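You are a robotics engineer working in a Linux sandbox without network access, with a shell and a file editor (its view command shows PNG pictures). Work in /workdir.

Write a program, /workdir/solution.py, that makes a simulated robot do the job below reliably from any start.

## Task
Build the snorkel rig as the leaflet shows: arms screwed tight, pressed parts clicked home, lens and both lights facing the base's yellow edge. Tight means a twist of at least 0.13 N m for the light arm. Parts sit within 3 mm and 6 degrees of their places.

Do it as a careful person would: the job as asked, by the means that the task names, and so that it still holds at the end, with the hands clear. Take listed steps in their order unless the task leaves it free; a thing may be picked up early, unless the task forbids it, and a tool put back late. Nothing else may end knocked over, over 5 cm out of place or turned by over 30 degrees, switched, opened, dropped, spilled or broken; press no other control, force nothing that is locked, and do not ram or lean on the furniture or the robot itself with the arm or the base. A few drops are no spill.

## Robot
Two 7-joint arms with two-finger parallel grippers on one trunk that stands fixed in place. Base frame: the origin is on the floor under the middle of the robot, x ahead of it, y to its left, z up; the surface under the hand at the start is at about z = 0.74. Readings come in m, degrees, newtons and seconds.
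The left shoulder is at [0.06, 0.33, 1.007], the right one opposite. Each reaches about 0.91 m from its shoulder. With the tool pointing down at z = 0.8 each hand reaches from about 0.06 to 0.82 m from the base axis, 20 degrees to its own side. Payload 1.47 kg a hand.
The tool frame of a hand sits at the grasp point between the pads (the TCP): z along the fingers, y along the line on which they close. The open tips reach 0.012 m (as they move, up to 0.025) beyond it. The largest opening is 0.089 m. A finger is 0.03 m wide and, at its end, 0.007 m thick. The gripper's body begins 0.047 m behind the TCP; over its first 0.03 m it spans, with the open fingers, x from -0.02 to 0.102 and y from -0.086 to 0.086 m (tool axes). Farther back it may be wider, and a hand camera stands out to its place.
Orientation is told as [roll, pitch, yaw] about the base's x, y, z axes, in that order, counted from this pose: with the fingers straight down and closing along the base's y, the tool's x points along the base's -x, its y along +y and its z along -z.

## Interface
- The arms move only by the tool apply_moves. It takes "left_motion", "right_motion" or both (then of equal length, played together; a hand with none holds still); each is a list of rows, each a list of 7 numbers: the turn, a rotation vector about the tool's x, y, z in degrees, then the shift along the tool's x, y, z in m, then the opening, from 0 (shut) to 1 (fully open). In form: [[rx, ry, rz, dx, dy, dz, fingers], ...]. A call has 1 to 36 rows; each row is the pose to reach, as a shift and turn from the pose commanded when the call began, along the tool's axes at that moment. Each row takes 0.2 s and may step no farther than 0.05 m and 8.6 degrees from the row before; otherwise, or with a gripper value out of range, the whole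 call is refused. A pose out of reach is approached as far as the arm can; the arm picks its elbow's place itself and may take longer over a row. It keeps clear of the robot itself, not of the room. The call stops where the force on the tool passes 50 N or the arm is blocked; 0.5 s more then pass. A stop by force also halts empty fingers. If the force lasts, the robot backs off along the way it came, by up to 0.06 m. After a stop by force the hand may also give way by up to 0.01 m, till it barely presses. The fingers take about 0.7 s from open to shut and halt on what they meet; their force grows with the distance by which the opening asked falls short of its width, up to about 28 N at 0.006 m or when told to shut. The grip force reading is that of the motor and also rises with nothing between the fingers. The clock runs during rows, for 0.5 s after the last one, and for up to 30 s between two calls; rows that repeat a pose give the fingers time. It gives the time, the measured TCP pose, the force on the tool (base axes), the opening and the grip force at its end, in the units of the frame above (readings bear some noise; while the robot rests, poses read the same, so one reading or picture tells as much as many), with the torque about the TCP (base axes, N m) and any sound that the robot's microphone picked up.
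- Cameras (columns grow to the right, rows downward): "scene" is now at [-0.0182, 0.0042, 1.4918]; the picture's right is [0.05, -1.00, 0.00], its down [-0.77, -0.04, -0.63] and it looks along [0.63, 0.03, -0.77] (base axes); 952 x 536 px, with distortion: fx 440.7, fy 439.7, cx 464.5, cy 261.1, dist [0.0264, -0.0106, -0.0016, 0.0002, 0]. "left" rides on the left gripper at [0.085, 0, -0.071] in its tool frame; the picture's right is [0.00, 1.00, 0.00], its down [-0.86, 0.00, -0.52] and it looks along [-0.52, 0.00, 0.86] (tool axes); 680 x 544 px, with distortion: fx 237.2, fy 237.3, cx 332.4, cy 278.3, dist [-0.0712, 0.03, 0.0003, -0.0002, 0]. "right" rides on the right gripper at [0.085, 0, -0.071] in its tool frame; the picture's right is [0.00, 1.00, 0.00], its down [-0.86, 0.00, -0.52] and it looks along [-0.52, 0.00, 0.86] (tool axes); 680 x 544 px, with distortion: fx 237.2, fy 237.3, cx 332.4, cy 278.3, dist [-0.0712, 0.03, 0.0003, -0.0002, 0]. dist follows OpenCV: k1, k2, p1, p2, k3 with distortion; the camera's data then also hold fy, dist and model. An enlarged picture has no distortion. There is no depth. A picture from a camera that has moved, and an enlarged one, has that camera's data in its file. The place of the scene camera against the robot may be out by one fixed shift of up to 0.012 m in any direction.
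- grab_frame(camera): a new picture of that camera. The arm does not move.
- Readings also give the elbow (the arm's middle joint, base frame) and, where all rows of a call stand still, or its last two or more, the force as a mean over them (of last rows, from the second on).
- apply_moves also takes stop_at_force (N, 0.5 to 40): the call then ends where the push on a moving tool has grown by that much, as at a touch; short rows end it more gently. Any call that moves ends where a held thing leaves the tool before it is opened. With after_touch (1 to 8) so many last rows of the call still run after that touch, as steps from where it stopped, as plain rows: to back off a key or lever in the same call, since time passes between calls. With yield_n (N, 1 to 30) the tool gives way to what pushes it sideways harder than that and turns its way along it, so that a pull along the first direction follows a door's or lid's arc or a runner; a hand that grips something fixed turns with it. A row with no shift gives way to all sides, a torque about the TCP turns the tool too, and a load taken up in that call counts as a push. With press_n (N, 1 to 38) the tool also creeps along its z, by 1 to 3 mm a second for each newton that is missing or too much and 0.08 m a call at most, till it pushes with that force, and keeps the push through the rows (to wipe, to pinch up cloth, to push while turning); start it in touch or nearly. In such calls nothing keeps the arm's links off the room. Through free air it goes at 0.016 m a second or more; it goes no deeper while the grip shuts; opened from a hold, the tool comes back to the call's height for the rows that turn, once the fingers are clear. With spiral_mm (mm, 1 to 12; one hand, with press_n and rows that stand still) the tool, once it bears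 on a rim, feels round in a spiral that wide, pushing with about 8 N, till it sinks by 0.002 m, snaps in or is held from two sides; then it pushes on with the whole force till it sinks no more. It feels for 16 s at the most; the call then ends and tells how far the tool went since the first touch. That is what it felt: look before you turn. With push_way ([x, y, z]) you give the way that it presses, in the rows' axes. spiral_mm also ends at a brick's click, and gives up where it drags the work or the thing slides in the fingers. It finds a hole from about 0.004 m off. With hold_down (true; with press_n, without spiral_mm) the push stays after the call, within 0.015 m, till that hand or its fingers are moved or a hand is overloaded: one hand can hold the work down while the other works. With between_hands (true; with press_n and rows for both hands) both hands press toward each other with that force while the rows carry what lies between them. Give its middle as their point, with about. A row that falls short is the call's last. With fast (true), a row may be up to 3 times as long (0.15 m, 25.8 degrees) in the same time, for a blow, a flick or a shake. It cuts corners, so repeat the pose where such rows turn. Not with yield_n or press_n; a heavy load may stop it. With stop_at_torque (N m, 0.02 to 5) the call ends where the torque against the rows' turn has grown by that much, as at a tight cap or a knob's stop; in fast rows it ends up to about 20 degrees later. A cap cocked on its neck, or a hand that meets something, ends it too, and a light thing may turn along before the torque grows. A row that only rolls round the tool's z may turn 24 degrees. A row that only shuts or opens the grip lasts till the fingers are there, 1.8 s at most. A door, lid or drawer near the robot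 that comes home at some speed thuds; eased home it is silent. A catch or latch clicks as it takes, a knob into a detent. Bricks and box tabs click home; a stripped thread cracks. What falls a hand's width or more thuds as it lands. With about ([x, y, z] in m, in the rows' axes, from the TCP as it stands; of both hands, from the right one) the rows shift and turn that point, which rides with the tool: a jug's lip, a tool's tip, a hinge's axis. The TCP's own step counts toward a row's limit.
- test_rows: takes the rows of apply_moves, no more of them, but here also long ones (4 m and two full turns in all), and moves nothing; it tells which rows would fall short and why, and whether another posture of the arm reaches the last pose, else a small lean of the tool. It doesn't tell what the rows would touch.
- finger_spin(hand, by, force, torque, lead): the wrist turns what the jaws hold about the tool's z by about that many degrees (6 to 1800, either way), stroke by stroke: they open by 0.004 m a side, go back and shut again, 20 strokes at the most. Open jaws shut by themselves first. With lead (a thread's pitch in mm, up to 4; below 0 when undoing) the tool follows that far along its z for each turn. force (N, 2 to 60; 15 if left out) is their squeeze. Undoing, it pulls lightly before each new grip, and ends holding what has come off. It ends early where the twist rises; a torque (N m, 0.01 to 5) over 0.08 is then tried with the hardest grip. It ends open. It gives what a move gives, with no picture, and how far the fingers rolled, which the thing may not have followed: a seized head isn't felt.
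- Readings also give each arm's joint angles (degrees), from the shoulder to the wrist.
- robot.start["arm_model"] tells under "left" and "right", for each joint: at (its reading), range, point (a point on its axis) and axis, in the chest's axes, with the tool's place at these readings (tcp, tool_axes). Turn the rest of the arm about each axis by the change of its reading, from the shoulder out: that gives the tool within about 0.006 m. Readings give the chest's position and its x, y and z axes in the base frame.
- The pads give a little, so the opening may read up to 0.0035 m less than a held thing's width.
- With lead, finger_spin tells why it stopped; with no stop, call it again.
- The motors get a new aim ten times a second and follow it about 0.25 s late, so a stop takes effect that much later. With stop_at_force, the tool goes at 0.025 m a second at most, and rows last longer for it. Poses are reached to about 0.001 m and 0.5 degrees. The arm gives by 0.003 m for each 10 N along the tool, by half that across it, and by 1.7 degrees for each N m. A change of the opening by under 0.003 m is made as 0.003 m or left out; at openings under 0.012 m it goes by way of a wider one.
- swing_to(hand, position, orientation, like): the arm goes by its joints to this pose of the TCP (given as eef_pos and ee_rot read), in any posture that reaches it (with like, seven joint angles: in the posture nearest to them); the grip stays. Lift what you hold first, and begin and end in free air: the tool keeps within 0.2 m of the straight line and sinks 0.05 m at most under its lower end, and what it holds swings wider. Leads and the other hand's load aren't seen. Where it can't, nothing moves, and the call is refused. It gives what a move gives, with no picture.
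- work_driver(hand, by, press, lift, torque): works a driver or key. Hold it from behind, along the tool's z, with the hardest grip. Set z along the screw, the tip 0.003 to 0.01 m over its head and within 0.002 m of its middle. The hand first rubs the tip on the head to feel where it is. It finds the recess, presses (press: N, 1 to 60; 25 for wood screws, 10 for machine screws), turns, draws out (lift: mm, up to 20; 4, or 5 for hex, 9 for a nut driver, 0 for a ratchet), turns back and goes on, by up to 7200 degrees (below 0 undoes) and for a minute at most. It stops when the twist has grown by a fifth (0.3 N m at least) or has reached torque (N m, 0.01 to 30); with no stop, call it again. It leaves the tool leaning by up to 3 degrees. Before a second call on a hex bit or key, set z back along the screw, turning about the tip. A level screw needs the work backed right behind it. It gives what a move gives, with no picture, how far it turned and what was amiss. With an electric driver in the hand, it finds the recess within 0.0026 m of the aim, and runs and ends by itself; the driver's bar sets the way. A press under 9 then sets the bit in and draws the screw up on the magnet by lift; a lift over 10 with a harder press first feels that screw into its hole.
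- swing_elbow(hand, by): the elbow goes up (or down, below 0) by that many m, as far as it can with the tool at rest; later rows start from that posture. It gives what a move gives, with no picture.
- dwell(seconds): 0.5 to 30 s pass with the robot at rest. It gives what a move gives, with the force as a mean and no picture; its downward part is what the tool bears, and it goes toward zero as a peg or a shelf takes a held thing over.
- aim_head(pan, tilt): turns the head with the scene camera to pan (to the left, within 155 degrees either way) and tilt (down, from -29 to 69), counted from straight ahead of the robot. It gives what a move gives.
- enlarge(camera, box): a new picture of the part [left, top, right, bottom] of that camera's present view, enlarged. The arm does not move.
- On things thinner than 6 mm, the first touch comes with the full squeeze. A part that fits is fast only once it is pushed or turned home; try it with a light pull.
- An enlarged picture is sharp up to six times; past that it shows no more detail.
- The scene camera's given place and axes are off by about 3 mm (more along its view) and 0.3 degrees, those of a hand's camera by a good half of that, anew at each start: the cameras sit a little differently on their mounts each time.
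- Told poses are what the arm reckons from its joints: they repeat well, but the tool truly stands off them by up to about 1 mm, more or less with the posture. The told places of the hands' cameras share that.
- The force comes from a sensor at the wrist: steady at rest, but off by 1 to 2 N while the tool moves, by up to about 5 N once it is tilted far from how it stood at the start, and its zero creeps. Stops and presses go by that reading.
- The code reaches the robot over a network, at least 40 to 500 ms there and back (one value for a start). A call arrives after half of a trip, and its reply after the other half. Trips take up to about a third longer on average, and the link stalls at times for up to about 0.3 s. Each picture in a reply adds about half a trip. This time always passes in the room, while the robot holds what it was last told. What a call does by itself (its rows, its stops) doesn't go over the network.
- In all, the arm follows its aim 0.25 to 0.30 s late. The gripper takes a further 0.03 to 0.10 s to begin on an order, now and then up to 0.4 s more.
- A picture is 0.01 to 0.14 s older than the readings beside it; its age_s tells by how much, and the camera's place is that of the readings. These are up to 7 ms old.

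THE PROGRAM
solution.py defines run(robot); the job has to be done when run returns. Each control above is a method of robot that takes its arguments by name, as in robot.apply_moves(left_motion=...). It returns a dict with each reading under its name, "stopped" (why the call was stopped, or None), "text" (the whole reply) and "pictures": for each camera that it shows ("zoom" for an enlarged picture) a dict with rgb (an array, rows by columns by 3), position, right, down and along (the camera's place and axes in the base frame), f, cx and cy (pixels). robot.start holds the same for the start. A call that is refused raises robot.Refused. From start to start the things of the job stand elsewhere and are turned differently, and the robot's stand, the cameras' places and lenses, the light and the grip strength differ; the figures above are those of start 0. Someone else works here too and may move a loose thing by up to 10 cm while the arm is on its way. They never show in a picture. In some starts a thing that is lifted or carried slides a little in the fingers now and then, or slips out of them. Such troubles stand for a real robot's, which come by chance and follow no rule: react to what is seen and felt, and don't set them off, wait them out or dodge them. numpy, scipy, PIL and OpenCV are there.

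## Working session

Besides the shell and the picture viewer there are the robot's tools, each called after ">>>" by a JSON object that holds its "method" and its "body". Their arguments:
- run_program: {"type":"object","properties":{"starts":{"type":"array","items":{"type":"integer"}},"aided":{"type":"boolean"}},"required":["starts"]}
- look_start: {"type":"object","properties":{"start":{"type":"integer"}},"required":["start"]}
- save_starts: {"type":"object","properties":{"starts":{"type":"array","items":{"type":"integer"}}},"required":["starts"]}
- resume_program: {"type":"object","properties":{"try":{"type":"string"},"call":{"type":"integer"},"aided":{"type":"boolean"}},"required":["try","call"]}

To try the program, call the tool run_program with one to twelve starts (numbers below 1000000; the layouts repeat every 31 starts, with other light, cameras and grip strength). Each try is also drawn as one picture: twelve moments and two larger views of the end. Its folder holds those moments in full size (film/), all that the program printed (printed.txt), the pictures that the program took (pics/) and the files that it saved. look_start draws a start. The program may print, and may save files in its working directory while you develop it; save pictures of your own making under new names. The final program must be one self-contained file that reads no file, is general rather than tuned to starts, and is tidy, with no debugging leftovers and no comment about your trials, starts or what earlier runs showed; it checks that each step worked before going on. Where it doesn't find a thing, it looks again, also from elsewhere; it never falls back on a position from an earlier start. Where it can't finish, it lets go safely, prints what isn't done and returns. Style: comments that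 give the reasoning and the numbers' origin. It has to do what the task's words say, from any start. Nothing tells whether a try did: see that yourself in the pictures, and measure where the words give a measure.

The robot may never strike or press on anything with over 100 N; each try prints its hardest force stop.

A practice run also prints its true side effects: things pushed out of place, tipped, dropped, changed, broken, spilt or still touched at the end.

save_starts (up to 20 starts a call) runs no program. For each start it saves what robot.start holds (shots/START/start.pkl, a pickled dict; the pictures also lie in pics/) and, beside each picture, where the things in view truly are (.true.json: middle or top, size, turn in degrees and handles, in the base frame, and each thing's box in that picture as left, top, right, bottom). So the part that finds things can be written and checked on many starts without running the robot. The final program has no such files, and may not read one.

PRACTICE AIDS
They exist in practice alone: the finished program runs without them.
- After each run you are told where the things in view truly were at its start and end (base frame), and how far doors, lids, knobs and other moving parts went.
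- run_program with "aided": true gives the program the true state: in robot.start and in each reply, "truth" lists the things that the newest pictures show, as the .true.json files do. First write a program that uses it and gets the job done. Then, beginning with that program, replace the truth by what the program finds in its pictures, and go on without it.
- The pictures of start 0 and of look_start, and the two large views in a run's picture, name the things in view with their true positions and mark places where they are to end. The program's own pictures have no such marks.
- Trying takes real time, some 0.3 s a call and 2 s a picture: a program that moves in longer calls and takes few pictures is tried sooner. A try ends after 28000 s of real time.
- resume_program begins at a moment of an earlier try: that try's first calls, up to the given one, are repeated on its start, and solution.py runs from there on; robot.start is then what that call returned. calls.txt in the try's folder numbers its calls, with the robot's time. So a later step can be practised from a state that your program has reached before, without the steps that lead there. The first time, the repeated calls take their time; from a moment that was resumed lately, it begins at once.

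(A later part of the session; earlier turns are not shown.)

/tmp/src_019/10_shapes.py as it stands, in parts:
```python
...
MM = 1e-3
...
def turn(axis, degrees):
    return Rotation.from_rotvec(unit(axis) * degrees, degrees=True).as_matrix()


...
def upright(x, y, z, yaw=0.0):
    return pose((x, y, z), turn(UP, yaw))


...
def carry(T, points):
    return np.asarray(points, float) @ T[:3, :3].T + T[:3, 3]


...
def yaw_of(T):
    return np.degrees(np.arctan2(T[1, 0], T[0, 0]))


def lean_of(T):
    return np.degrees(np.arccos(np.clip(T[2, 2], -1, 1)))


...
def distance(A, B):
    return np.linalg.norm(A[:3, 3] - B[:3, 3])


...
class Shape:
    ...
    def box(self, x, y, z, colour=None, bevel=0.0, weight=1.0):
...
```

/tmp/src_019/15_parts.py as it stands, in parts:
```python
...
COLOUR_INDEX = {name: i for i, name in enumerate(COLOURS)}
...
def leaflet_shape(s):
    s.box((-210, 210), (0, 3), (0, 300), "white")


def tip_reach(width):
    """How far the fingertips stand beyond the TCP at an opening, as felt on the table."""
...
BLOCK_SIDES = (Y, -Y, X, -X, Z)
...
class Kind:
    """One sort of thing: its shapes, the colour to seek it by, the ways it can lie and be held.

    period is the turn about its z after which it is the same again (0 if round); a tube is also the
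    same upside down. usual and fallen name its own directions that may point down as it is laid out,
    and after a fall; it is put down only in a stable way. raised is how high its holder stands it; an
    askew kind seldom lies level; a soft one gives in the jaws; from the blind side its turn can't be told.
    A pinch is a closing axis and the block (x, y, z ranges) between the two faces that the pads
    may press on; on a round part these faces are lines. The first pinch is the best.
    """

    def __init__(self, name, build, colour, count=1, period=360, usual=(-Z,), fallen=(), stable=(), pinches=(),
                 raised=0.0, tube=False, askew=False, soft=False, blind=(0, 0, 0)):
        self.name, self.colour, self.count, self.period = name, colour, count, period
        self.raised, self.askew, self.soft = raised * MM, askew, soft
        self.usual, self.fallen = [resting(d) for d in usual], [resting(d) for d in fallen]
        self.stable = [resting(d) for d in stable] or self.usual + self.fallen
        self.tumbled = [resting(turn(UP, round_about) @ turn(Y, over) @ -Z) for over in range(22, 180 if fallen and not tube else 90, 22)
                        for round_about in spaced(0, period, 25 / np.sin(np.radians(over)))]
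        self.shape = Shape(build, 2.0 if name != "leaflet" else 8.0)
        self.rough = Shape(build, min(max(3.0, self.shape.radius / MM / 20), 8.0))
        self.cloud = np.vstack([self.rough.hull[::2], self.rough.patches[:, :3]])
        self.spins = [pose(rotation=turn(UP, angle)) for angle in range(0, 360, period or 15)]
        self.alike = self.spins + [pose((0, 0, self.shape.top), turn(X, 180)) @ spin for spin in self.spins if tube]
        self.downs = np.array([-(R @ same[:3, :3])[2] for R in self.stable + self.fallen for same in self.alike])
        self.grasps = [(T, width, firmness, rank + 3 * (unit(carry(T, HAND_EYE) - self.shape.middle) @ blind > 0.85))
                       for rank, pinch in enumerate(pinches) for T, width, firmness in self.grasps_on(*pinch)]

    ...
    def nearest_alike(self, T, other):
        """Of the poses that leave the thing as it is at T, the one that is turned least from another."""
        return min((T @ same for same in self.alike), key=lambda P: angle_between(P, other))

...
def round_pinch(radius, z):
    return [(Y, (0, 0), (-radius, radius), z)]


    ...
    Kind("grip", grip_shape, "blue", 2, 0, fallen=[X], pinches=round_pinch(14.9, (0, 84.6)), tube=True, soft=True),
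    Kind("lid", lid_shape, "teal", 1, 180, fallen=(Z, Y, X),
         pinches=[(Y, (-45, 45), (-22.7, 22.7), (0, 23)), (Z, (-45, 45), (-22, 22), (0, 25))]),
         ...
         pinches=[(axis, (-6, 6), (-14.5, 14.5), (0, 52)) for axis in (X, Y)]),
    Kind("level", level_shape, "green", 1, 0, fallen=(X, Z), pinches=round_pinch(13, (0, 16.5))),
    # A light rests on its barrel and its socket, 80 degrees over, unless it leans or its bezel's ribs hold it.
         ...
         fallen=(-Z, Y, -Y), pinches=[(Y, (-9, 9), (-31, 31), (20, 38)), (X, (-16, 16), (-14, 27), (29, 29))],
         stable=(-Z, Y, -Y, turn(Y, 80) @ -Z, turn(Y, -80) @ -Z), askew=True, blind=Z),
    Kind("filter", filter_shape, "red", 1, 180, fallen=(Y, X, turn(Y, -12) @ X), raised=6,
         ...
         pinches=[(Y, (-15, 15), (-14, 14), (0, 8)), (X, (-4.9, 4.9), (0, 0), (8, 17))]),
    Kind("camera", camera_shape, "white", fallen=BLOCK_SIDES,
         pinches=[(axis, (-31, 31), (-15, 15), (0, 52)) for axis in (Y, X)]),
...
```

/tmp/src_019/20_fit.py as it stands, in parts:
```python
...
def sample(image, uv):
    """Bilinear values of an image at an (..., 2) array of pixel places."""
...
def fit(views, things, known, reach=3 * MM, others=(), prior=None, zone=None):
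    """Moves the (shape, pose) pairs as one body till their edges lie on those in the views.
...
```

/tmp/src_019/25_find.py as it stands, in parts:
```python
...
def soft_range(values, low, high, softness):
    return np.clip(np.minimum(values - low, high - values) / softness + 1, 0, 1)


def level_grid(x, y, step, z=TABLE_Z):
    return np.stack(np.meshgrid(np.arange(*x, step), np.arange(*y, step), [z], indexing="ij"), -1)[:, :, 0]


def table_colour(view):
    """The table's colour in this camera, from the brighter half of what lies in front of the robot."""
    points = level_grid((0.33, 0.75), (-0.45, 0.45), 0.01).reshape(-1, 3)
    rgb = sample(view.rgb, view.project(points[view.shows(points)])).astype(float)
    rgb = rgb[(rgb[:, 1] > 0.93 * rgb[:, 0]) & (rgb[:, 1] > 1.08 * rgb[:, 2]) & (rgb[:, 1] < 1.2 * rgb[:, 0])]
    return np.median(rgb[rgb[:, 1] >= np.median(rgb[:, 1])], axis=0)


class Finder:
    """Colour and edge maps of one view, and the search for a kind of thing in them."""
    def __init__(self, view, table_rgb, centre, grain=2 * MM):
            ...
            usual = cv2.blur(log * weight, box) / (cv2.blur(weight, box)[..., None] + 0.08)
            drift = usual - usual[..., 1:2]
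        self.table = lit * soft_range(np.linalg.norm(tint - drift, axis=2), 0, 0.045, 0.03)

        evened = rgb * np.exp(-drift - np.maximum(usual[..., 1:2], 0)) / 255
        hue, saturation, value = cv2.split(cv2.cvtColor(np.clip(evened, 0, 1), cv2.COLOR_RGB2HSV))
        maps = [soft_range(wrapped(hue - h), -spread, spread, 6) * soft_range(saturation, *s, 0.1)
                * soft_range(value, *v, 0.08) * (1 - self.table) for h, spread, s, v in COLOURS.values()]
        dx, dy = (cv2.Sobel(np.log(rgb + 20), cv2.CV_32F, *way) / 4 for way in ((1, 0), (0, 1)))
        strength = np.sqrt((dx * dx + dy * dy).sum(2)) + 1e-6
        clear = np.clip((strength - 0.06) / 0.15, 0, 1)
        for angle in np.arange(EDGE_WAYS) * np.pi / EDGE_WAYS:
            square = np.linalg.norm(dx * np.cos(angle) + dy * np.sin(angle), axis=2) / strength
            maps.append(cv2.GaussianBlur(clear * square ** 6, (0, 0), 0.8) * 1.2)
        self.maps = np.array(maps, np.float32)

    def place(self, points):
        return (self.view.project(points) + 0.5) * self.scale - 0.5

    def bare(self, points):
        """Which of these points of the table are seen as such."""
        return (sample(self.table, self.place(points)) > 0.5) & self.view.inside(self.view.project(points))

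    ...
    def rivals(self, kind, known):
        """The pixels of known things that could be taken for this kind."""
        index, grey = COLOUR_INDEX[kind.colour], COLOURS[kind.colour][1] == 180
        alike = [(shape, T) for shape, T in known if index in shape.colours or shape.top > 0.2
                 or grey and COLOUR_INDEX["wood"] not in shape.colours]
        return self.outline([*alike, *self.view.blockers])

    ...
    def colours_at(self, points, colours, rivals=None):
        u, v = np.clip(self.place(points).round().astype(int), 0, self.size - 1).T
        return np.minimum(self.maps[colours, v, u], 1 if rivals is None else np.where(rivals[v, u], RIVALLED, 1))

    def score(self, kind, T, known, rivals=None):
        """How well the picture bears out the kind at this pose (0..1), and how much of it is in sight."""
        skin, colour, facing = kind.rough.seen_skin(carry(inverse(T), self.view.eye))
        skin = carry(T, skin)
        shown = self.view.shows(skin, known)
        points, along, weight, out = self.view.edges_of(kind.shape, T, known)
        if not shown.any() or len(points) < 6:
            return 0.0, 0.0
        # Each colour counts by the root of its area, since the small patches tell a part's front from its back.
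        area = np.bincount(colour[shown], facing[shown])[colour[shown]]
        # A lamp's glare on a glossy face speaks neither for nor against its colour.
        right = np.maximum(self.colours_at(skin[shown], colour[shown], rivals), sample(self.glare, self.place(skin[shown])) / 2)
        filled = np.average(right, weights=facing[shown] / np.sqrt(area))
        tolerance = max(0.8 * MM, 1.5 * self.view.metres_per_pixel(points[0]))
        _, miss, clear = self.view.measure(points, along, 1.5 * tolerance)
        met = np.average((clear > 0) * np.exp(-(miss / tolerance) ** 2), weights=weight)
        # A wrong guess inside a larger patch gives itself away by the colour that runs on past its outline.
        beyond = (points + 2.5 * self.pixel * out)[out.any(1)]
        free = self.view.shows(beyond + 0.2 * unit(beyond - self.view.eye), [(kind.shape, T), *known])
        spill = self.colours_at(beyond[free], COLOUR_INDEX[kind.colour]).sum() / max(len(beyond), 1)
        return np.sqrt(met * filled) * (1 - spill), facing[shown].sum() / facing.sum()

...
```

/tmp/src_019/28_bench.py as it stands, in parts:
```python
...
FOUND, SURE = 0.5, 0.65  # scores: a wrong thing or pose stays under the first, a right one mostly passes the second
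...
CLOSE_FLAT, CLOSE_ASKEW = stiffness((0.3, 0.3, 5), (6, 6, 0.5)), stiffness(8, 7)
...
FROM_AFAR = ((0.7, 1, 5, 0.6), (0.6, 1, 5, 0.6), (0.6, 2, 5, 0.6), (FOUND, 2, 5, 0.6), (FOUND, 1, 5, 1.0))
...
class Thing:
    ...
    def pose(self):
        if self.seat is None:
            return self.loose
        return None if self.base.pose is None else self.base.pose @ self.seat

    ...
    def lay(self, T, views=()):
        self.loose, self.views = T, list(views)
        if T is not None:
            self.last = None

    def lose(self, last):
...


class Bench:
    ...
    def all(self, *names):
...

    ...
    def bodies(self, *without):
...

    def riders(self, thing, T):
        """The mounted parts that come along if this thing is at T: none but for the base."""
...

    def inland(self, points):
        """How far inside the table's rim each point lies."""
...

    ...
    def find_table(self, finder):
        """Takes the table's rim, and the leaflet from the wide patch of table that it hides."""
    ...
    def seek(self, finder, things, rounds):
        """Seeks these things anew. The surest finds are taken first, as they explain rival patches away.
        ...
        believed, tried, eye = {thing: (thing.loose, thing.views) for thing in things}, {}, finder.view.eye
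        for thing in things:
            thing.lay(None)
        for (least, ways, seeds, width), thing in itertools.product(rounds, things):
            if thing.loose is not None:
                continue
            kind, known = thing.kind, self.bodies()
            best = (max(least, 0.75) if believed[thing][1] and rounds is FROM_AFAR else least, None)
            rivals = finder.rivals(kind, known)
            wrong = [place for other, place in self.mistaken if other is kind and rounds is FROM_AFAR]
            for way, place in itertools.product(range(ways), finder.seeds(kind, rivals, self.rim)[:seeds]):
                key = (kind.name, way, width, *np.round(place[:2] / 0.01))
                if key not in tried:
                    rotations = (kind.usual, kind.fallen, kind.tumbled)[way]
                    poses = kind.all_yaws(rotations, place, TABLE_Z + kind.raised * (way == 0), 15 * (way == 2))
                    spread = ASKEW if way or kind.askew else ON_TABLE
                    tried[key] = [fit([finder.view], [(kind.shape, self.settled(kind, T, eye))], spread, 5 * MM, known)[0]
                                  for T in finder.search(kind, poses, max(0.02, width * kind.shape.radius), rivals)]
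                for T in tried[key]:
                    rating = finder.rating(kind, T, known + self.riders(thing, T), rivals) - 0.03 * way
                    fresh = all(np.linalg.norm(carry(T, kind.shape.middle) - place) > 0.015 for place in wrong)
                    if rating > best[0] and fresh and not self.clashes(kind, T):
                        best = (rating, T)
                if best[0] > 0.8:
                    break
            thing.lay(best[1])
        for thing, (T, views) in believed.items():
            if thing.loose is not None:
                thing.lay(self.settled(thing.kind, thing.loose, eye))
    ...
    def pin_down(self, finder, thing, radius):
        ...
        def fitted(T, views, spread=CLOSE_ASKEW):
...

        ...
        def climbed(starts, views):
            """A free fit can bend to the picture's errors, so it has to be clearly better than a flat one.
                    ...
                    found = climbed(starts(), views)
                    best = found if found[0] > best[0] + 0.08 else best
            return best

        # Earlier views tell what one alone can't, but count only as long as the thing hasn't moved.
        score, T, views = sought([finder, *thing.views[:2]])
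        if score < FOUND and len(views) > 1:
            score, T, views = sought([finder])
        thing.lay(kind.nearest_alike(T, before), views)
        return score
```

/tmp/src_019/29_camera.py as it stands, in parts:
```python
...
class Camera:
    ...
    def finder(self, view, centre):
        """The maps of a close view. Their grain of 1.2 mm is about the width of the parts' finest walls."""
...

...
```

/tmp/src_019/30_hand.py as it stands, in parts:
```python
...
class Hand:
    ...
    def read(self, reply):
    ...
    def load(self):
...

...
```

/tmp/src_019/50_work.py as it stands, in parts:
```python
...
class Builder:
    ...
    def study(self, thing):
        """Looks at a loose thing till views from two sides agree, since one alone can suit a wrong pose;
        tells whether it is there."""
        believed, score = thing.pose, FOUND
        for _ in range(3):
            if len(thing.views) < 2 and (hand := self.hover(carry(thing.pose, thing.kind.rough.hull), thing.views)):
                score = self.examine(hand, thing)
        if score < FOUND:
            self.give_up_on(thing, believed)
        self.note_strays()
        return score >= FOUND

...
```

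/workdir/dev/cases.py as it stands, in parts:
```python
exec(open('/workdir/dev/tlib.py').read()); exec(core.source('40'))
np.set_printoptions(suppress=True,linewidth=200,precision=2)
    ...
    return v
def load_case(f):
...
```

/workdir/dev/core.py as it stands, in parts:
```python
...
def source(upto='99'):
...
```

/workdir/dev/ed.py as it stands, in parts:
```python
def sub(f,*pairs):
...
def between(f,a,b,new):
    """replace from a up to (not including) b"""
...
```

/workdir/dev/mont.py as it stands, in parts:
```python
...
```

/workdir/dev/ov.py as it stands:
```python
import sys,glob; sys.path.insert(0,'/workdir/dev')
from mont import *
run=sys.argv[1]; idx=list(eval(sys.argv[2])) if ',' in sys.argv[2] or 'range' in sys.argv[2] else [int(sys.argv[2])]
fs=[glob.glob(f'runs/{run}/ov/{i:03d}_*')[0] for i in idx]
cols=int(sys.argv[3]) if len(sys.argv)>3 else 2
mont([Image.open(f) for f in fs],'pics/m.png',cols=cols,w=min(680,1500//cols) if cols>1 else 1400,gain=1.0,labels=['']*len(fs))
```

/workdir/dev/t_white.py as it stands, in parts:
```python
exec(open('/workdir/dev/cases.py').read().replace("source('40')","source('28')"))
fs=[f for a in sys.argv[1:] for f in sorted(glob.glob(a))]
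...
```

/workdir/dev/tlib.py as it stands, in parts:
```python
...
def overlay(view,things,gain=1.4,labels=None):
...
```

```bash
cd /workdir && cat > /tmp/e.py <<'EOF'
exec(open('/workdir/dev/ed.py').read())
sub('src/15_parts.py', '''    s.box((-210, 210), (0, 3), (0, 300), "white")
''', '''    s.box((-210, 210), (0, 3), (0, 300), "white")
    for depth in (15, 40, 70, 100):  # the wedge that it leans on, in steps
        s.box((-210, 210), (3, depth), (0.6 * depth, 300 - 1.73 * depth), weight=0)
''',
'''askew kind seldom lies level; a soft one gives in the jaws; from the blind side its turn can't be told.
''', '''askew kind seldom lies level; a soft one gives in the jaws; from the blind side its turn can't be told.
    A half turn about one of the flips leaves its outline as it was, but not the marks on its faces.
''',
'''soft=False, blind=(0, 0, 0)):''', '''soft=False, blind=(0, 0, 0), flips=()):''',
'''        self.downs = np.array(''', '''        self.flips = [pose(self.shape.middle, turn(axis, 180)) @ pose(-self.shape.middle) for axis in flips]
        self.downs = np.array(''',
'''"teal", 1, 180, fallen=(Z, Y, X),''', '''"teal", 1, 180, fallen=(Z, Y, X), flips=[X],''',
'''fallen=(X, Z), pinches=round_pinch(13, (0, 16.5))),''', '''fallen=(X, Z), flips=[X], pinches=round_pinch(13, (0, 16.5))),''',
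'''askew=True, blind=Z),''', '''askew=True, blind=Z, flips=[Z]),''',
'''"white", fallen=BLOCK_SIDES,''', '''"white", fallen=BLOCK_SIDES, flips=(X, Y, Z),''')
sub('src/25_find.py', '''        dx, dy = (cv2.Sobel''', '''        self.dull = soft_range(saturation, 0, 0.25, 0.1) * soft_range(value, 0.12, 0.6, 0.08)
        dx, dy = (cv2.Sobel''')
between('src/25_find.py', '''        # Each colour counts by the root''', '''        tolerance = max(0.8''', '''        in_sight, skin, colour, facing = facing[shown].sum() / facing.sum(), skin[shown], colour[shown], facing[shown]
        # A lamp's glare speaks neither for nor against a face's colour; nor does the table's tint on a white side.
        side = (colour == COLOUR_INDEX["white"]) & (skin[:, 2] < carry(T, kind.rough.hull)[:, 2].max() - 3 * MM)
        unsure = np.maximum(sample(self.glare, self.place(skin)), side * sample(self.dull, self.place(skin)))
        right = np.maximum(self.colours_at(skin, colour, rivals), unsure / 2)
        # Each colour counts by the root of its area, since small marks tell a part's front from its back.
        # So does a red mark that shows where none should be.
        group = np.where(self.colours_at(skin, COLOUR_INDEX["red"]) > 0.9, COLOUR_INDEX["red"], colour)
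        filled = np.average(right, weights=facing / np.sqrt(np.bincount(group, facing)[group]))
''')
sub('src/25_find.py', "(1 - spill), facing[shown].sum() / facing.sum()", "(1 - spill), in_sight")
sub('src/28_bench.py', '''            rivals = finder.rivals(kind, known)
            wrong =''', '''            rivals, last = finder.rivals(kind, known), believed[thing][0] if thing.last is None else thing.last
            wrong =''',
'''                    rating = finder.rating(kind, T, known + self.riders(thing, T), rivals) - 0.03 * way
''', '''                    # A thing seldom tips over unless it was dropped, and seldom gets much over 10 cm away.
                    doubt = way * (0.12 if thing.last is None and rounds is FROM_AFAR else 0.03)
                    doubt += 0 if last is None else 0.3 * max(0.0, distance(T, last) - 0.12)
                    rating = finder.rating(kind, T, known + self.riders(thing, T), rivals) - doubt
''',
'''        thing.lay(kind.nearest_alike(T, before), views)
''', '''        for flipped in [T @ flip for flip in kind.flips]:
            if fitted(flipped, views)[0] > score and (found := climbed([flipped], views))[0] > score + 0.03:
                score, T, views = found
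        thing.lay(kind.nearest_alike(T, before), views)
''')
sub('src/50_work.py', "believed, score = thing.pose, FOUND\n", "believed, score = thing.pose, FOUND * bool(thing.views)\n")
EOF
cp -r src /tmp/src_old; python3 /tmp/e.py; cat dev/tlib.py | head -30; (python3 dev/t_pin.py 019_start2 019_start9 > /tmp/a.txt 2>&1 &  python3 dev/t_pin.py 019_start3 018_start12 > /tmp/b.txt 2>&1; wait); cat /tmp/a.txt /tmp/b.txt | cut -c1-170
```

```text
import sys; sys.path.insert(0,'/workdir/dev')
import core,pickle,json,glob,time
from PIL import Image, ImageDraw
from mont import mont
NAMES={'rig base':'base','white dive camera':'camera','anti-fog cartridge':'cartridge','dive filter':'filter','bridge bar':'bar','blue grip':'grip','orange float':'float','dive housing':'housing','housing lid':'lid','bubble level':'level','light arm':'arm','dive light':'light'}
def overlay(view,things,gain=1.4,labels=None):
    im=Image.fromarray((view.rgb*float(gain)).clip(0,255).astype('uint8')); d=ImageDraw.Draw(im)
    for i,(s,T) in enumerate(things):
        p,a,w,o=view.edges_of(s,T,[*things[:i],*things[i+1:]])
        for (u,v),oo in zip(view.project(p),o): d.point([u,v],fill=(0,255,255) if oo.any() else (255,0,255))
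        if labels: d.text(tuple(view.project(carry(T,s.middle))),labels[i],fill=(255,255,0))
    return np.asarray(im)
019_start2/cases/007_in_housing.pkl 36.5s r0.84 n2 vs old [ 0.  0. -0.] [-0. -0.  0.] err (array([-0.2, -0.1, -1.2]), 9, 8)
019_start2/cases/021_in_camera.pkl 0.2s r0.92 n2 vs old [-0.1  0.  -0.3] [-180.  -12.    0.] err (array([-1.3, -1.6, -0.9]), 0, 0)
019_start2/cases/022_in_camera.pkl 0.3s r0.93 n3 vs old [ 0.1 -0.1 -0.7] [179.  13.   0.] err (array([-1.3, -0.7,  1.1]), 0, 1)
019_start2/cases/024_in_camera.pkl 9.2s r0.79 n1 vs old [-6.5 -4.7  1.7] [ -63. -168.   -0.] err (array([0.3, 1.5, 0.4]), 90, 90)
019_start2/cases/026_in_camera.pkl 19.1s r0.78 n1 vs old [ -4.5   7.6 -35.2] [  0. -47. -13.] err None
019_start9/cases/090_in_bar.pkl 5.8s r0.80 n2 vs old [ 0.5 -0.3 -2.8] [-2.  1. -0.] err (array([ 1.6, -0.6, -3. ]), 2, 0)
019_start9/cases/091_in_bar.pkl 8.2s r0.74 n3 vs old [-0.  0.  0.] [ 0.  0. -0.] err (array([ 1.4, -0.3, -1.2]), 2, 1)
019_start9/cases/102_in_arm.pkl 0.1s r0.69 n3 vs old [ 0.  0. -0.] [0. 0. 0.] err None
019_start9/cases/114_in_arm.pkl 0.1s r0.69 n3 vs old [ 0. -0.  0.] [-0. -0.  0.] err (array([-0.8,  0.7, -0.6]), 0, 0)
019_start9/cases/155_in_light.pkl 4.3s r0.84 n2 vs old [ 0.  0. -0.] [-0. -0. -0.] err None
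019_start9/cases/156_in_light.pkl 4.2s r0.83 n3 vs old [ 0.  0. -0.] [-0. -0. -0.] err None
019_start3/cases/009_in_housing.pkl 0.2s r0.70 n3 vs old [ 0.  0. -0.] [-0. -0. -0.] err (array([-0.1, -0.6, -1.1]), 0, 0)
019_start3/cases/065_in_bar.pkl 11.2s r0.79 n2 vs old [ 0.  -0.3  0.1] [ 0.  0. -0.] err (array([-1.6,  1.3, -0.4]), 0, 0)
019_start3/cases/066_in_bar.pkl 13.8s r0.60 n3 vs old [ 0. -0.  0.] [ 0.  0. -0.] err (array([-1.7,  1. , -1.1]), 0, 2)
019_start3/cases/070_in_bar.pkl 5.7s r0.73 n3 vs old [-0. -0.  0.] [-0. -0.  0.] err (array([-0.1,  1.1,  0.4]), 0, 0)
019_start3/cases/071_in_bar.pkl 6.1s r0.72 n3 vs old [-0.   0.  -0.1] [-0.  0.  0.] err (array([-0.3,  0.8,  0.7]), 0, 0)
019_start3/cases/087_in_arm.pkl 2.6s r0.55 n2 vs old [0.  0.  0.1] [-0. -0. -0.] err None
019_start3/cases/088_in_arm.pkl 2.4s r0.62 n3 vs old [-0.   0.   0.1] [ 0.  0. -0.] err None
019_start3/cases/099_in_arm.pkl 1.9s r0.61 n3 vs old [0. 0. 0.] [-0.  0. -0.] err (array([-1.5,  0.7,  0.2]), 0, 0)
019_start3/cases/119_in_float.pkl 2.0s r0.64 n3 vs old [0. 0. 0.] [-0.  0. -0.] err (array([-0.7,  1.8,  0.2]), 0, 0)
019_start3/cases/166_in_light.pkl 0.1s r0.88 n2 vs old [ 0.4  0.2 -1. ] [-0.  0.  0.] err None
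019_start3/cases/170_in_light.pkl 4.4s r0.70 n3 vs old [ 0.  0. -0.] [ 0. -0.  0.] err None
019_start3/cases/177_in_light.pkl 4.3s r0.75 n2 vs old [ 0. -0.  0.] [ 0. -0. -0.] err (array([-1. ,  1.2,  2.2]), 80, 80)
019_start3/cases/178_in_light.pkl 4.5s r0.75 n3 vs old [ 0. -0.  0.] [-0.  0. -0.] err (array([0.4, 1.1, 2.3]), 80, 80)
018_start12/cases/010_in_housing.pkl 1.1s r0.73 n1 vs old [-12.6  -1.7   0.7] [ 0.  0. -0.] err (array([-3.5, -0. , -4.9]), 5, 0)
018_start12/cases/011_in_housing.pkl 0.1s r0.72 n2 vs old [-12.7  -1.8   1.2] [ 0.  1. -1.] err (array([-3.2,  0.3, -3.6]), 5, 0)
018_start12/cases/016_in_housing.pkl 1.2s r0.87 n1 vs old [-2.  -1.2 -0.1] [ 0. -0.  0.] err (array([0.1, 0.7, 0. ]), 0, 0)
018_start12/cases/017_in_housing.pkl 0.1s r0.86 n2 vs old [-1.1 -0.7 -0.2] [-0.  0.  0.] err (array([-0.4,  0.2, -0.4]), 0, 0)
018_start12/cases/060_in_bar.pkl 5.8s r0.82 n2 vs old [0. 0. 0.] [-0. -0. -0.] err (array([-0.1,  0.4,  0.7]), 0, 0)
018_start12/cases/061_in_bar.pkl 6.2s r0.82 n3 vs old [-0.  0. -0.] [-0. -0. -0.] err (array([-0.1,  0.1,  0. ]), 0, 0)
018_start12/cases/113_in_light.pkl 5.1s r0.77 n2 vs old [-0. -0.  0.] [-0. -0.  0.] err (array([ 0.1, -0.1,  1.4]), 80, 80)
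018_start12/cases/118_in_light.pkl 4.5s r0.83 n2 vs old [ 0.  0. -0.] [ 0.  0. -0.] err (array([-5.5, -3.9,  3.2]), 80, 80)
018_start12/cases/119_in_light.pkl 5.2s r0.83 n3 vs old [-0.  0.  0.] [ 0. -0. -0.] err (array([-5.4, -3.9,  1.7]), 80, 80)
018_start12/cases/126_in_light.pkl 4.4s r0.80 n3 vs old [-0. -0. -0.] [-0. -0. -0.] err None
018_start12/cases/129_in_light.pkl 4.7s r0.80 n2 vs old [-0.  0.  0.] [0. 0. 0.] err None
018_start12/cases/131_in_light.pkl 4.0s r0.84 n3 vs old [-0.  0.  0.] [0. 0. 0.] err None
018_start12/cases/134_in_light.pkl 4.4s r0.83 n2 vs old [ 0. -0. -0.] [-0. -0.  0.] err None
018_start12/cases/135_in_light.pkl 4.8s r0.81 n3 vs old [ 0. -0. -0.] [ 0.  0. -0.] err None
```

```bash
cd /workdir && cat > dev/t_flip.py <<'EOF'
exec(open('/workdir/dev/cases.py').read().replace("source('40')","source('28')"))
name=sys.argv[1]; out=[]
for f_ in [f for a in sys.argv[2:] for f in sorted(glob.glob(f'runs/{a}/cases/*_in_{name}.pkl'))]:
    c=load_case(f_); b=c['bench']; h=c['hand']; v=c['views'][0]; t=b.things[c['index']]; T=c['T']; k=t.kind
    F=Finder(v,h['rgb'],carry(T,k.shape.middle),1.2*MM); others=b.bodies(t)
    r=[F.rating(k,fit([v],[(k.shape,P)],CLOSE_ASKEW,5*MM,others)[0],others) for P in [T]+[T@fl for fl in k.flips]]
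    out.append(r[0]-max(r[1:]))
    if out[-1]<.05: print(f_[5:-4],np.round(r,2),round(lean_of(T)))
print(name,len(out),np.percentile(out,[0,10,25,50,75]).round(2))
EOF
(for k in camera level; do python3 dev/t_flip.py $k '01[6-9]*'; done > /tmp/a.txt 2>&1 & for k in lid light; do python3 dev/t_flip.py $k '01[89]*'; done > /tmp/b.txt 2>&1; wait); cat /tmp/a.txt /tmp/b.txt | cut -c1-150
```

```text
016_start0/cases/016_in_camera [0.08 0.11 0.09 0.1 ] 0
017_start12/cases/027_in_camera [0.44 0.36 0.43 0.36] 134
017_start12/cases/039_in_camera [0.41 0.31 0.34 0.37] 175
017_start3/cases/016_in_camera [0.11 0.2  0.25 0.14] 0
019_start2/cases/020_in_camera [0.81 0.58 0.81 0.68] 180
019_start2/cases/021_in_camera [0.88 0.77 0.97 0.85] 180
019_start2/cases/022_in_camera [0.88 0.76 0.99 0.86] 179
019_start2/cases/024_in_camera [0.56 0.46 0.67 0.53] 90
camera 59 [-0.14  0.01  0.09  0.11  0.13]
016_start0/cases/099_in_level [0.82 0.87] 180
016_start0/cases/102_in_level [0.8 0.9] 180
016_start0/cases/105_in_level [0.8  0.85] 180
016_start0/cases/108_in_level [0.81 0.88] 180
016_start0/cases/114_in_level [0.81 0.87] 180
016_start0/cases/117_in_level [0.8  0.88] 180
016_start38/cases/094_in_level [0.42 0.65] 30
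016_start38/cases/097_in_level [0.96 0.91] 0
level 55 [-0.23 -0.05  0.17  0.43  0.57]
019_start9/cases/051_in_lid [0.83 0.85] 0
lid 25 [-0.03  0.07  0.08  0.1   0.11]
light 70 [0.11 0.19 0.21 0.23 0.25]
```

```bash
cd /workdir && W=160 dev/lg 016_start0 | grep "inspect level" | head -12; python3 dev/ov.py 016_start0 96,99,102 3; cp pics/m.png /tmp/m1.png; python3 dev/ov.py 019_start9 49,50,51 3; python3 -c "
from PIL import Image
a=Image.open('/tmp/m1.png'); b=Image.open('/workdir/pics/m.png'); m=Image.new('RGB',(a.size[0],a.size[1]*2)); m.paste(a,(0,0)); m.paste(b,(0,a.size[1])); m.resize((1125,600)).save('/workdir/pics/m.png')"
```

```text
858c417 inspect level r [527.4 -329.7 740.5]y0.0l0.1 d[0.6 2.4 0.5]r[0 0.1 0 ] 0.82 n1 err[-0.6 0.3 0.7]t0/0 #98
862c420 inspect level r d[-0.1 -0.7 -0.6]r[68.8 166.1 -0.1] 0.76 n1 err[-0.7 -0.4 0.1]t0/180 #99
876c431 inspect level r [527.8 -329.9 740.1]y0.0l0.1 d[1.2 2.2 0.1]r[0 -0.1 0 ] 0.82 n1 err[-0.2 0.1 0.4]t0/0 #101
880c434 inspect level r d[0.5 -0.2 1.3]r[23.7 -178.3 0 ] 0.76 n1 err[0.3 0 1.7]t0/180 #102
890c444 inspect level r [527.7 -330.1 740.1]y0.0l0.1 d[1.1 2 0.1]r[0 0 0] 0.83 n1 err[-0.3 -0.1 0.4]t0/0 #104
894c447 inspect level r d[0.7 0.1 0.9]r[-0.2 179.9 0.1] 0.75 n1 err[0.4 0 1.2]t0/180 #105
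905c458 inspect level r [528.4 -331.2 740.6]y0.0l0.1 d[1.7 0.9 0.6]r[0 0 0] 0.82 n1 err[0.3 -1.2 0.8]t0/0 #107
908c461 inspect level r d[0.7 0.6 -0.8]r[23.4 178.2 0.1] 0.76 n1 err[1 -0.6 0 ]t0/180 #108
919c471 inspect level r [528.6 -330.3 740.5]y0.0l0.1 d[2 1.7 0.5]r[0 0.1 0 ] 0.83 n1 err[0.6 -0.4 0.8]t0/0 #110
923c474 inspect level r d[4.3 -0.1 5.4]r[-20.9 -130.4 2.1] 0.91 n1 err[4.9 -0.4 6.2]t0/132 #111
934c484 inspect level r [528.4 -330.4 740.6]y0.0l0.0 d[1.7 1.6 0.6]r[0 0 0] 0.82 n1 err[0.3 -0.4 0.9]t0/0 #113
937c487 inspect level r d[0.2 -0.3 -0.4]r[0 179.8 0.1] 0.76 n1 err[0.5 -0.8 0.5]t0/180 #114
```

View /workdir/pics/m.png

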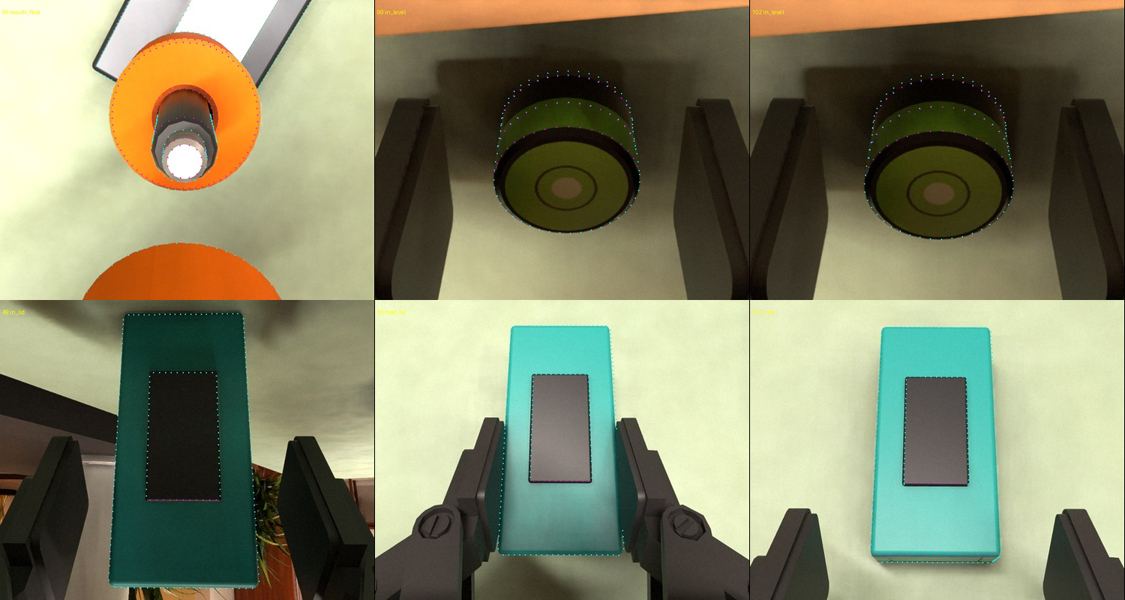

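```bash
cd /workdir && cat > /tmp/e.py <<'EOF'
exec(open('/workdir/dev/ed.py').read())
between('src/25_find.py', '''        # A lamp's glare speaks''', '''        right = np.maximum(''', '''        # A lamp's glare speaks neither for nor against a face's colour. Nor does a dull grey on glossy black,
        # or on a white side, which the table's green lights up.
        side = skin[:, 2] < carry(T, kind.rough.hull)[:, 2].max() - 3 * MM
        greying = (colour == COLOUR_INDEX["black"]) | side & (colour == COLOUR_INDEX["white"])
        unsure = np.maximum(sample(self.glare, self.place(skin)), greying * sample(self.dull, self.place(skin)))
''')
sub('src/25_find.py', "soft_range(value, 0.12, 0.6, 0.08)", "soft_range(value, 0.12, 0.45, 0.08)")
EOF
python3 /tmp/e.py; (for k in camera lid; do python3 dev/t_flip.py $k '01[6-9]*'; done > /tmp/a.txt 2>&1 & for k in level light; do python3 dev/t_flip.py $k '01[89]*'; done > /tmp/b.txt 2>&1; wait); cat /tmp/a.txt /tmp/b.txt | cut -c1-150; cat dev/t_seek.py
```

```text
016_start0/cases/016_in_camera [0.08 0.11 0.09 0.1 ] 0
017_start12/cases/027_in_camera [0.51 0.4  0.48 0.39] 134
017_start12/cases/039_in_camera [0.41 0.31 0.34 0.37] 175
017_start3/cases/016_in_camera [0.06 0.16 0.2  0.1 ] 0
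019_start2/cases/020_in_camera [0.81 0.61 0.81 0.72] 180
019_start2/cases/021_in_camera [0.88 0.77 0.97 0.85] 180
019_start2/cases/022_in_camera [0.88 0.76 0.99 0.86] 179
019_start2/cases/024_in_camera [0.56 0.46 0.67 0.53] 90
camera 59 [-0.14  0.02  0.09  0.11  0.13]
019_start9/cases/051_in_lid [0.88 0.85] 0
lid 54 [0.03 0.07 0.08 0.09 0.1 ]
level 16 [0.13 0.17 0.21 0.44 0.51]
light 70 [0.11 0.2  0.22 0.24 0.25]
exec(open('/workdir/dev/cases.py').read().replace("source('40')","source('28')"))
exec(open('/workdir/dev/t_survey.py').read().split("ims=[]")[1].split("if __name__")[0])
for f_ in sys.argv[1:]:
    c=load_case(f_); v=c['views'][0]; C=np.array([.6,0,.74]); rgb=table_colour(v)
    t0=time.time(); f=Finder(v,rgb,C); b=Bench(); b.find_table(f); b.seek(f,[t for t in b.things if t.pose is None],FROM_AFAR); t1=time.time()
    sc={t:f.rating(t.kind,t.pose,b.bodies(t)) if t.pose is not None else 0 for t in b.things if t.kind.name!='leaflet'}
    print(f_,round(t1-t0,1),' '.join(f"{t.kind.name}:{s:.2f}" for t,s in sc.items() if s<.75)); print('   ',compare(b,c['truth']))
    k=952/v.size[0]; P=v.pose
    h=View(dict(rgb=cv2.resize(v.rgb,None,fx=k,fy=k,interpolation=cv2.INTER_AREA),position=P[:3,3],right=P[:3,0],down=P[:3,1],along=P[:3,2],f=v.focal[0]*k,cx=(v.centre[0]+.5)*k-.5,cy=(v.centre[1]+.5)*k-.5))
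    t0=time.time(); f=Finder(h,rgb,C); d=b.review(f)
    print('    half',round(k,2),round(time.time()-t0,1),'doubtful',[t.kind.name for t in d],' '.join(f"{t.kind.name}:{f.score(t.kind,t.pose,b.bodies(t))[0]:.2f}" for t in b.placed() if t.kind.name!='leaflet' and f.score(t.kind,t.pose,b.bodies(t))[0]<.62),len(b.covered),np.round(b.free_spots(),2)[:,:2].tolist())
```

```bash
cd /workdir && grep -h -A2 "inspect camera" runs/016_start0/log.txt runs/017_start3/log.txt | grep -A2 "LOW" | cut -c1-200; cat > dev/t_reseek.py <<'EOF'
exec(open('/workdir/dev/cases.py').read().replace("source('40')","source('28')"))
# RUN N kind lastx lasty
run_,n,name=sys.argv[1:4]; c=load_case(f'runs/{run_}/cases/{int(n):03d}_survey.pkl'); b=c['bench']; v=c['views'][0]
t=b.things[c['missing'][0]]; t.lose(upright(float(sys.argv[4]),float(sys.argv[5]),.74,0)); F=Finder(v,table_colour(v),np.array([.6,0,.74]))
t0=time.time(); b.seek(F,[t],FROM_AFAR); print(time.time()-t0,t.pose is not None and (t.middle*1e3,lean_of(t.pose),F.rating(t.kind,t.pose,b.bodies(t))))
EOF
python3 dev/t_reseek.py 019_start2 25 camera .4 .1; (python3 dev/t_seek.py runs/019_start{2,3,9}/cases/001_survey.pkl runs/016_start{0,17}/cases/001_survey.pkl > /tmp/a.txt 2>&1 & python3 dev/t_seek.py runs/018_start{5,11,12}/cases/001_survey.pkl runs/016_start{38,44}/cases/001_survey.pkl > /tmp/b.txt 2>&1; wait); cat /tmp/a.txt /tmp/b.txt | grep -v half | cut -c1-260
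```

```text
[145s c85] LOW inspect camera r  d[ 0.  0. -0.]r[-0. -0.  0.] 0.03 n2  #16
[163s c86] TROUBLE the camera isn't where it was
[163s c86] ===== camera [-8.   0.  14.8] cpu53
--
[147s c81] LOW inspect camera r  d[ 0. -0. -0.]r[-0. -0. -0.] 0.07 n2  #16
[165s c82] TROUBLE the camera isn't where it was
[165s c82] ===== camera [-8.   0.  14.8] cpu57
3.4066038131713867 (array([397.19, 103.46, 771.22]), np.float64(89.48115326616725), np.float64(0.7673798987573941))
runs/019_start2/cases/001_survey.pkl 32.4 base:0.73 rest:0.00 camera:0.67 housing:0.64
    med [-5.2 -6.5  0. ] camera:[ 5. -4.  0.],5,0 bar:[ 11.   1. -10.],-0,5 float:[-4.  1.  0.],0,0 housing:[-5. -2. -0.],-0,0 light:[-5.  1.  2.],0,1
runs/019_start3/cases/001_survey.pkl 27.9 light:0.71 camera:0.73 housing:0.70
    med [ 2.  -1.7  0.1] bar:[2. 1. 1.],-0,5 float:[ 8.  5. -0.],0,0 housing:[-4.  1.  0.],0,0 arm:[7. 7. 0.],0,0 light:[-6. -1.  9.],0,-40
runs/019_start9/cases/001_survey.pkl 21.5 housing:0.70
    med [7.8 4.6 0. ] filter:[ 5. -5. -0.],0,0 bar:[-4.  1.  4.],-1,13
runs/016_start0/cases/001_survey.pkl 32.1 base:0.71 housing:0.65
    med [ 9.6 -4.6  0. ] bar:[ 5.  2. -5.],4,-2 housing:[-4.  0.  0.],-1,0 arm:[0. 5. 0.],0,0
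runs/016_start17/cases/001_survey.pkl 31.6 base:0.74 grip:0.61 level:0.72 light:0.75 rest:0.66 housing:0.70
    med [-0.7 -6.7  0. ] bar:[-3.  1.  2.],-1,5 grip:[13. 10.  0.],0,0 light:[-5. -0.  2.],0,-1
runs/018_start5/cases/001_survey.pkl 21.0 housing:0.65
    med [  8.9 -10.    0. ] lid:[ 2. -4. -0.],-0,0
runs/018_start11/cases/001_survey.pkl 84.3 base:0.72 float:0.73 light:0.74 bar:0.52 camera:0.00 housing:0.00
    med [5.6 9.2 0. ] MISSING white dive camera cartridge:[-1.  1. -0.],5,0 bar:[  88. -203.   -3.],-21,21 MISSING dive housing light:[-0.  0.  1.],0,-4
runs/018_start12/cases/001_survey.pkl 27.0 light:0.72 rest:0.00 camera:0.71 housing:0.62
    med [13.5 -5.7  0. ] bar:[ 7.  1. -7.],3,5 housing:[-4.  1. -0.],-0,0
runs/016_start38/cases/001_survey.pkl 27.5 rest:0.00 housing:0.68
    med [-6.4 -2.5  0. ] bar:[  9.   2. -10.],2,4
runs/016_start44/cases/001_survey.pkl 24.6 base:0.72 light:0.69 filter:0.62 housing:0.66
    med [13.8 -5.   0. ] filter:[10. -7. -0.],-1,0 level:[ 0. -4.  0.],0,0
```

```bash
cd /workdir && cat > dev/t_leaf.py <<'EOF'
exec(open('/workdir/dev/cases.py').read().replace("source('40')","source('28')"))
for f_ in sys.argv[1:]:
    c=load_case(f_); v=c['views'][0]; f=Finder(v,table_colour(v),np.array([.6,0,.74])); b=Bench(); t0=time.time(); b.find_table(f)
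    l=b.all('leaflet')[0]; o=c['bench'].all('leaflet')[0]
    print(f_[5:17],f'{time.time()-t0:.0f}s',(l.pose[:3,3]*1e3).round(),(o.pose[:3,3]*1e3).round(),round(f.rating(l.kind,l.pose,[]),2),round(f.rating(l.kind,o.pose,[]),2),f.score(l.kind,l.pose,[]))
EOF
python3 dev/t_leaf.py runs/018_start{5,11,12}/cases/001_survey.pkl runs/019_start2/cases/001_survey.pkl
```

```text
018_start5/c 3s [ 766. -149.  748.] [ 770. -157.  744.] 0.63 0.56 (np.float64(0.6275217245406722), np.float64(1.0))Traceback (most recent call last):
  File "/workdir/dev/t_leaf.py", line 5, in <module>
    print(f_[5:17],f'{time.time()-t0:.0f}s',(l.pose[:3,3]*1e3).round(),(o.pose[:3,3]*1e3).round(),round(f.rating(l.kind,l.pose,[]),2),round(f.rating(l.kind,o.pose,[]),2),f.score(l.kind,l.pose,[]))
                                             ~~~~~~^^^^^^
TypeError: 'NoneType' object is not subscriptable
```

```bash
cd /workdir && cat > dev/t_leaf2.py <<'EOF'
exec(open('/workdir/dev/cases.py').read().replace("source('40')","source('28')"))
c=load_case(sys.argv[1]); v=c['views'][0]; f=Finder(v,table_colour(v),np.array([.6,0,.74])); b=Bench(); b.find_table(f)
print(b.rim,c['rim'],b.all('leaflet')[0].pose is None,c['bench'].all('leaflet')[0].pose is None,table_colour(v))
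a=Image.fromarray(overlay(v,c['bench'].bodies())).resize((1000,566)); t=Image.fromarray((f.table*255).astype('uint8')).resize((700,396))
m=Image.new('RGB',(1700,566)); m.paste(a,(0,0)); m.paste(t,(1000,0)); m.save('pics/m.png')
EOF
python3 dev/t_leaf2.py runs/018_start11/cases/001_survey.pkl
```

```text
[[ 0.18 -0.68]
 [ 0.98 -0.68]
 [ 0.98  0.56]
 [ 0.18  0.56]] [[ 0.19 -0.68]
 [ 0.98 -0.68]
 [ 0.98  0.56]
 [ 0.19  0.56]] True False [174. 179. 145.]
```

View /workdir/pics/m.png

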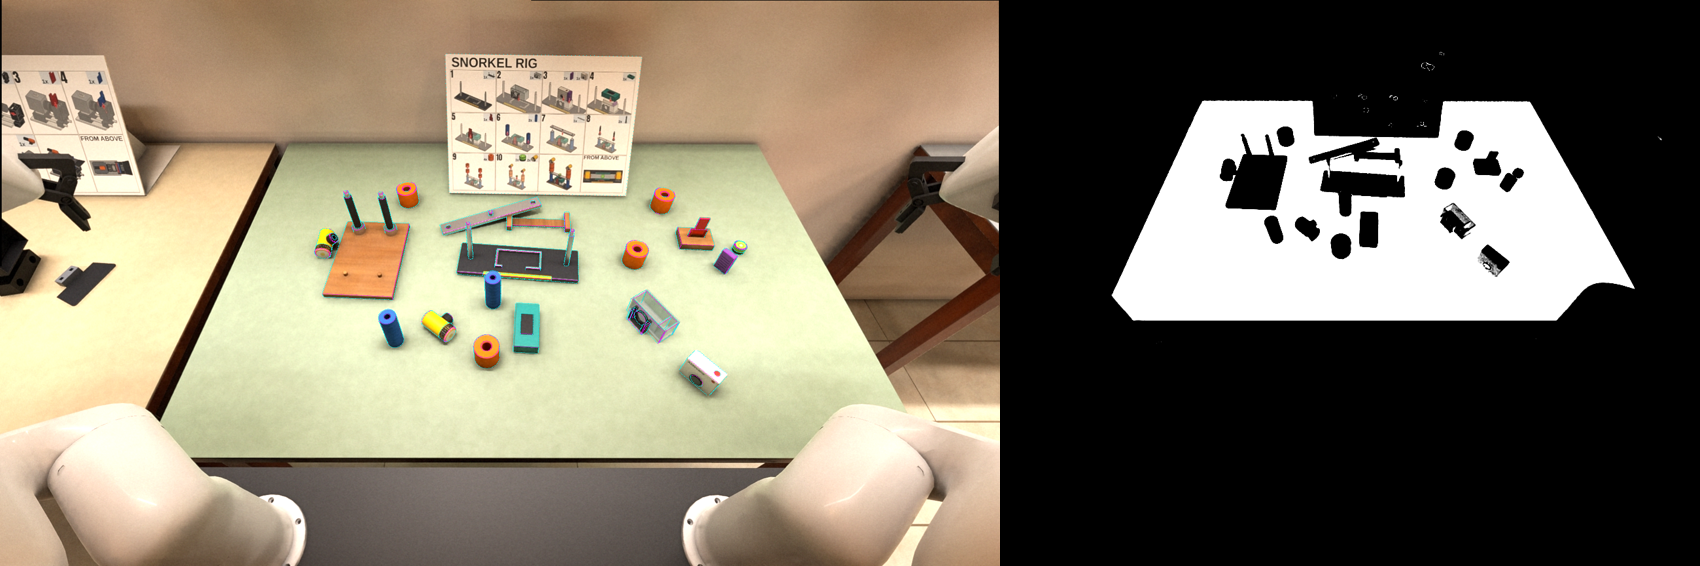

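```bash
cd /workdir && python3 - <<'EOF'
exec(open('/workdir/dev/cases.py').read().replace("source('40')","source('28')"))
for f_ in sorted(glob.glob('runs/01[6-9]*/cases/001_survey.pkl')):
    c=pickle.load(open(f_,'rb')); l=[t for t in c['things'] if t[0]=='leaflet'][0][1]
    print(f_[5:17],None if l is None else (l[:3,3].round(3).tolist(),round(yaw_of(l))),c['rim'][:,0].round(3).tolist())
EOF
```

```text
016_start0/c ([0.857, -0.02, 0.739], -90) [0.23499999940395355, 1.034999966621399, 1.034999966621399, 0.23499999940395355]
016_start1/c ([0.805, -0.115, 0.741], -90) [0.18000000715255737, 0.9850000143051147, 0.9850000143051147, 0.18000000715255737]
016_start17/ ([0.799, 0.011, 0.747], -88) [0.22100000083446503, 0.23000000417232513, 1.0299999713897705, 1.0210000276565552]
016_start34/ ([0.88, -0.038, 0.738], -88) [0.27000001072883606, 1.0700000524520874, 1.0700000524520874, 0.27000001072883606]
016_start38/ ([0.777, 0.048, 0.746], -91) [0.22499999403953552, 1.0149999856948853, 1.0149999856948853, 0.22499999403953552]
016_start44/ ([0.869, -0.093, 0.739], -89) [0.23600000143051147, 0.2409999966621399, 1.0460000038146973, 1.0399999618530273]
017_start10/ ([0.817, -0.068, 0.741], -90) [0.19499999284744263, 0.19499999284744263, 1.0, 1.0]
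017_start11/ ([0.783, -0.088, 0.743], -91) [0.1850000023841858, 0.1850000023841858, 0.9800000190734863, 0.9800000190734863]
017_start12/ ([0.901, 0.068, 0.742], -90) [0.19499999284744263, 0.19499999284744263, 0.9900000095367432, 0.9900000095367432]
017_start2/c ([0.84, 0.03, 0.741], -92) [0.2150000035762787, 0.22499999403953552, 1.0260000228881836, 1.0160000324249268]
017_start3/c ([0.89, -0.021, 0.739], -90) [0.2800000011920929, 0.2800000011920929, 1.090000033378601, 1.090000033378601]
017_start5/c ([0.78, -0.148, 0.743], -92) [0.1850000023841858, 0.9850000143051147, 0.9850000143051147, 0.1850000023841858]
017_start8/c ([0.859, 0.042, 0.738], -90) [0.23999999463558197, 0.23999999463558197, 1.0399999618530273, 1.0399999618530273]
017_start9/c ([0.853, -0.075, 0.741], -91) [0.23499999940395355, 1.034999966621399, 1.034999966621399, 0.23499999940395355]
018_start10/ ([0.777, -0.063, 0.741], -88) [0.19499999284744263, 1.0, 1.0, 0.19499999284744263]
018_start11/ ([0.782, -0.088, 0.743], -91) [0.1850000023841858, 0.9750000238418579, 0.9750000238418579, 0.1850000023841858]
018_start12/ ([0.752, 0.084, 0.745], -90) [0.19499999284744263, 0.19499999284744263, 0.9900000095367432, 0.9900000095367432]
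018_start3/c ([0.875, -0.031, 0.741], -89) [0.2800000011920929, 0.2800000011920929, 1.090000033378601, 1.090000033378601]
018_start5/c ([0.77, -0.157, 0.744], -89) [0.1850000023841858, 0.1850000023841858, 0.9850000143051147, 0.9850000143051147]
019_start10/ ([0.806, -0.066, 0.739], -91) [0.19499999284744263, 1.0, 1.0, 0.19499999284744263]
019_start2/c ([0.829, 0.034, 0.742], -87) [0.21400000154972076, 0.22499999403953552, 1.0260000228881836, 1.0149999856948853]
019_start3/c ([0.875, -0.023, 0.741], -90) [0.2800000011920929, 0.2800000011920929, 1.0850000381469727, 1.0850000381469727]
019_start9/c ([0.839, -0.076, 0.746], -93) [0.23499999940395355, 1.0299999713897705, 1.0299999713897705, 0.23499999940395355]
```

```bash
cd /workdir && python3 - <<'EOF'
exec(open('/workdir/dev/cases.py').read().replace("source('40')","source('28')"))
c=load_case('runs/018_start11/cases/001_survey.pkl'); v=c['views'][0]; f=Finder(v,table_colour(v),np.array([.6,0,.74])); b=Bench(); b.find_table(f)
grid = level_grid((0.1, 1.25), (-0.85, 0.85), 5 * MM); bare=f.bare(grid); within=(b.inland(grid.reshape(-1,3))>.02).reshape(bare.shape)
m=within&~bare
for i in range(132,180,3): print(round(grid[i,0,0],3),''.join('#' if x else '.' for x in m[i,100:200]))
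EOF
```

```text
0.76 ....................................................##########......................................
0.775 .....................................................##.............................................
0.79 ..........#####################################################################################.....
0.805 .........#######################################################################################....
0.82 ........########################################################################################....
0.835 ........#########..####.########################################################################....
0.85 .......##################################.######################################################....
0.865 ......###########################################################################################...
0.88 .....############################################################################################...
0.895 .....############################################################################################...
0.91 ....##############################################################################################..
0.925 ...###############################################################################################..
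0.94 ..################################################################################################..
0.955 .##################################################################################################.
0.97 ....................................................................................................
0.985 ....................................................................................................
```

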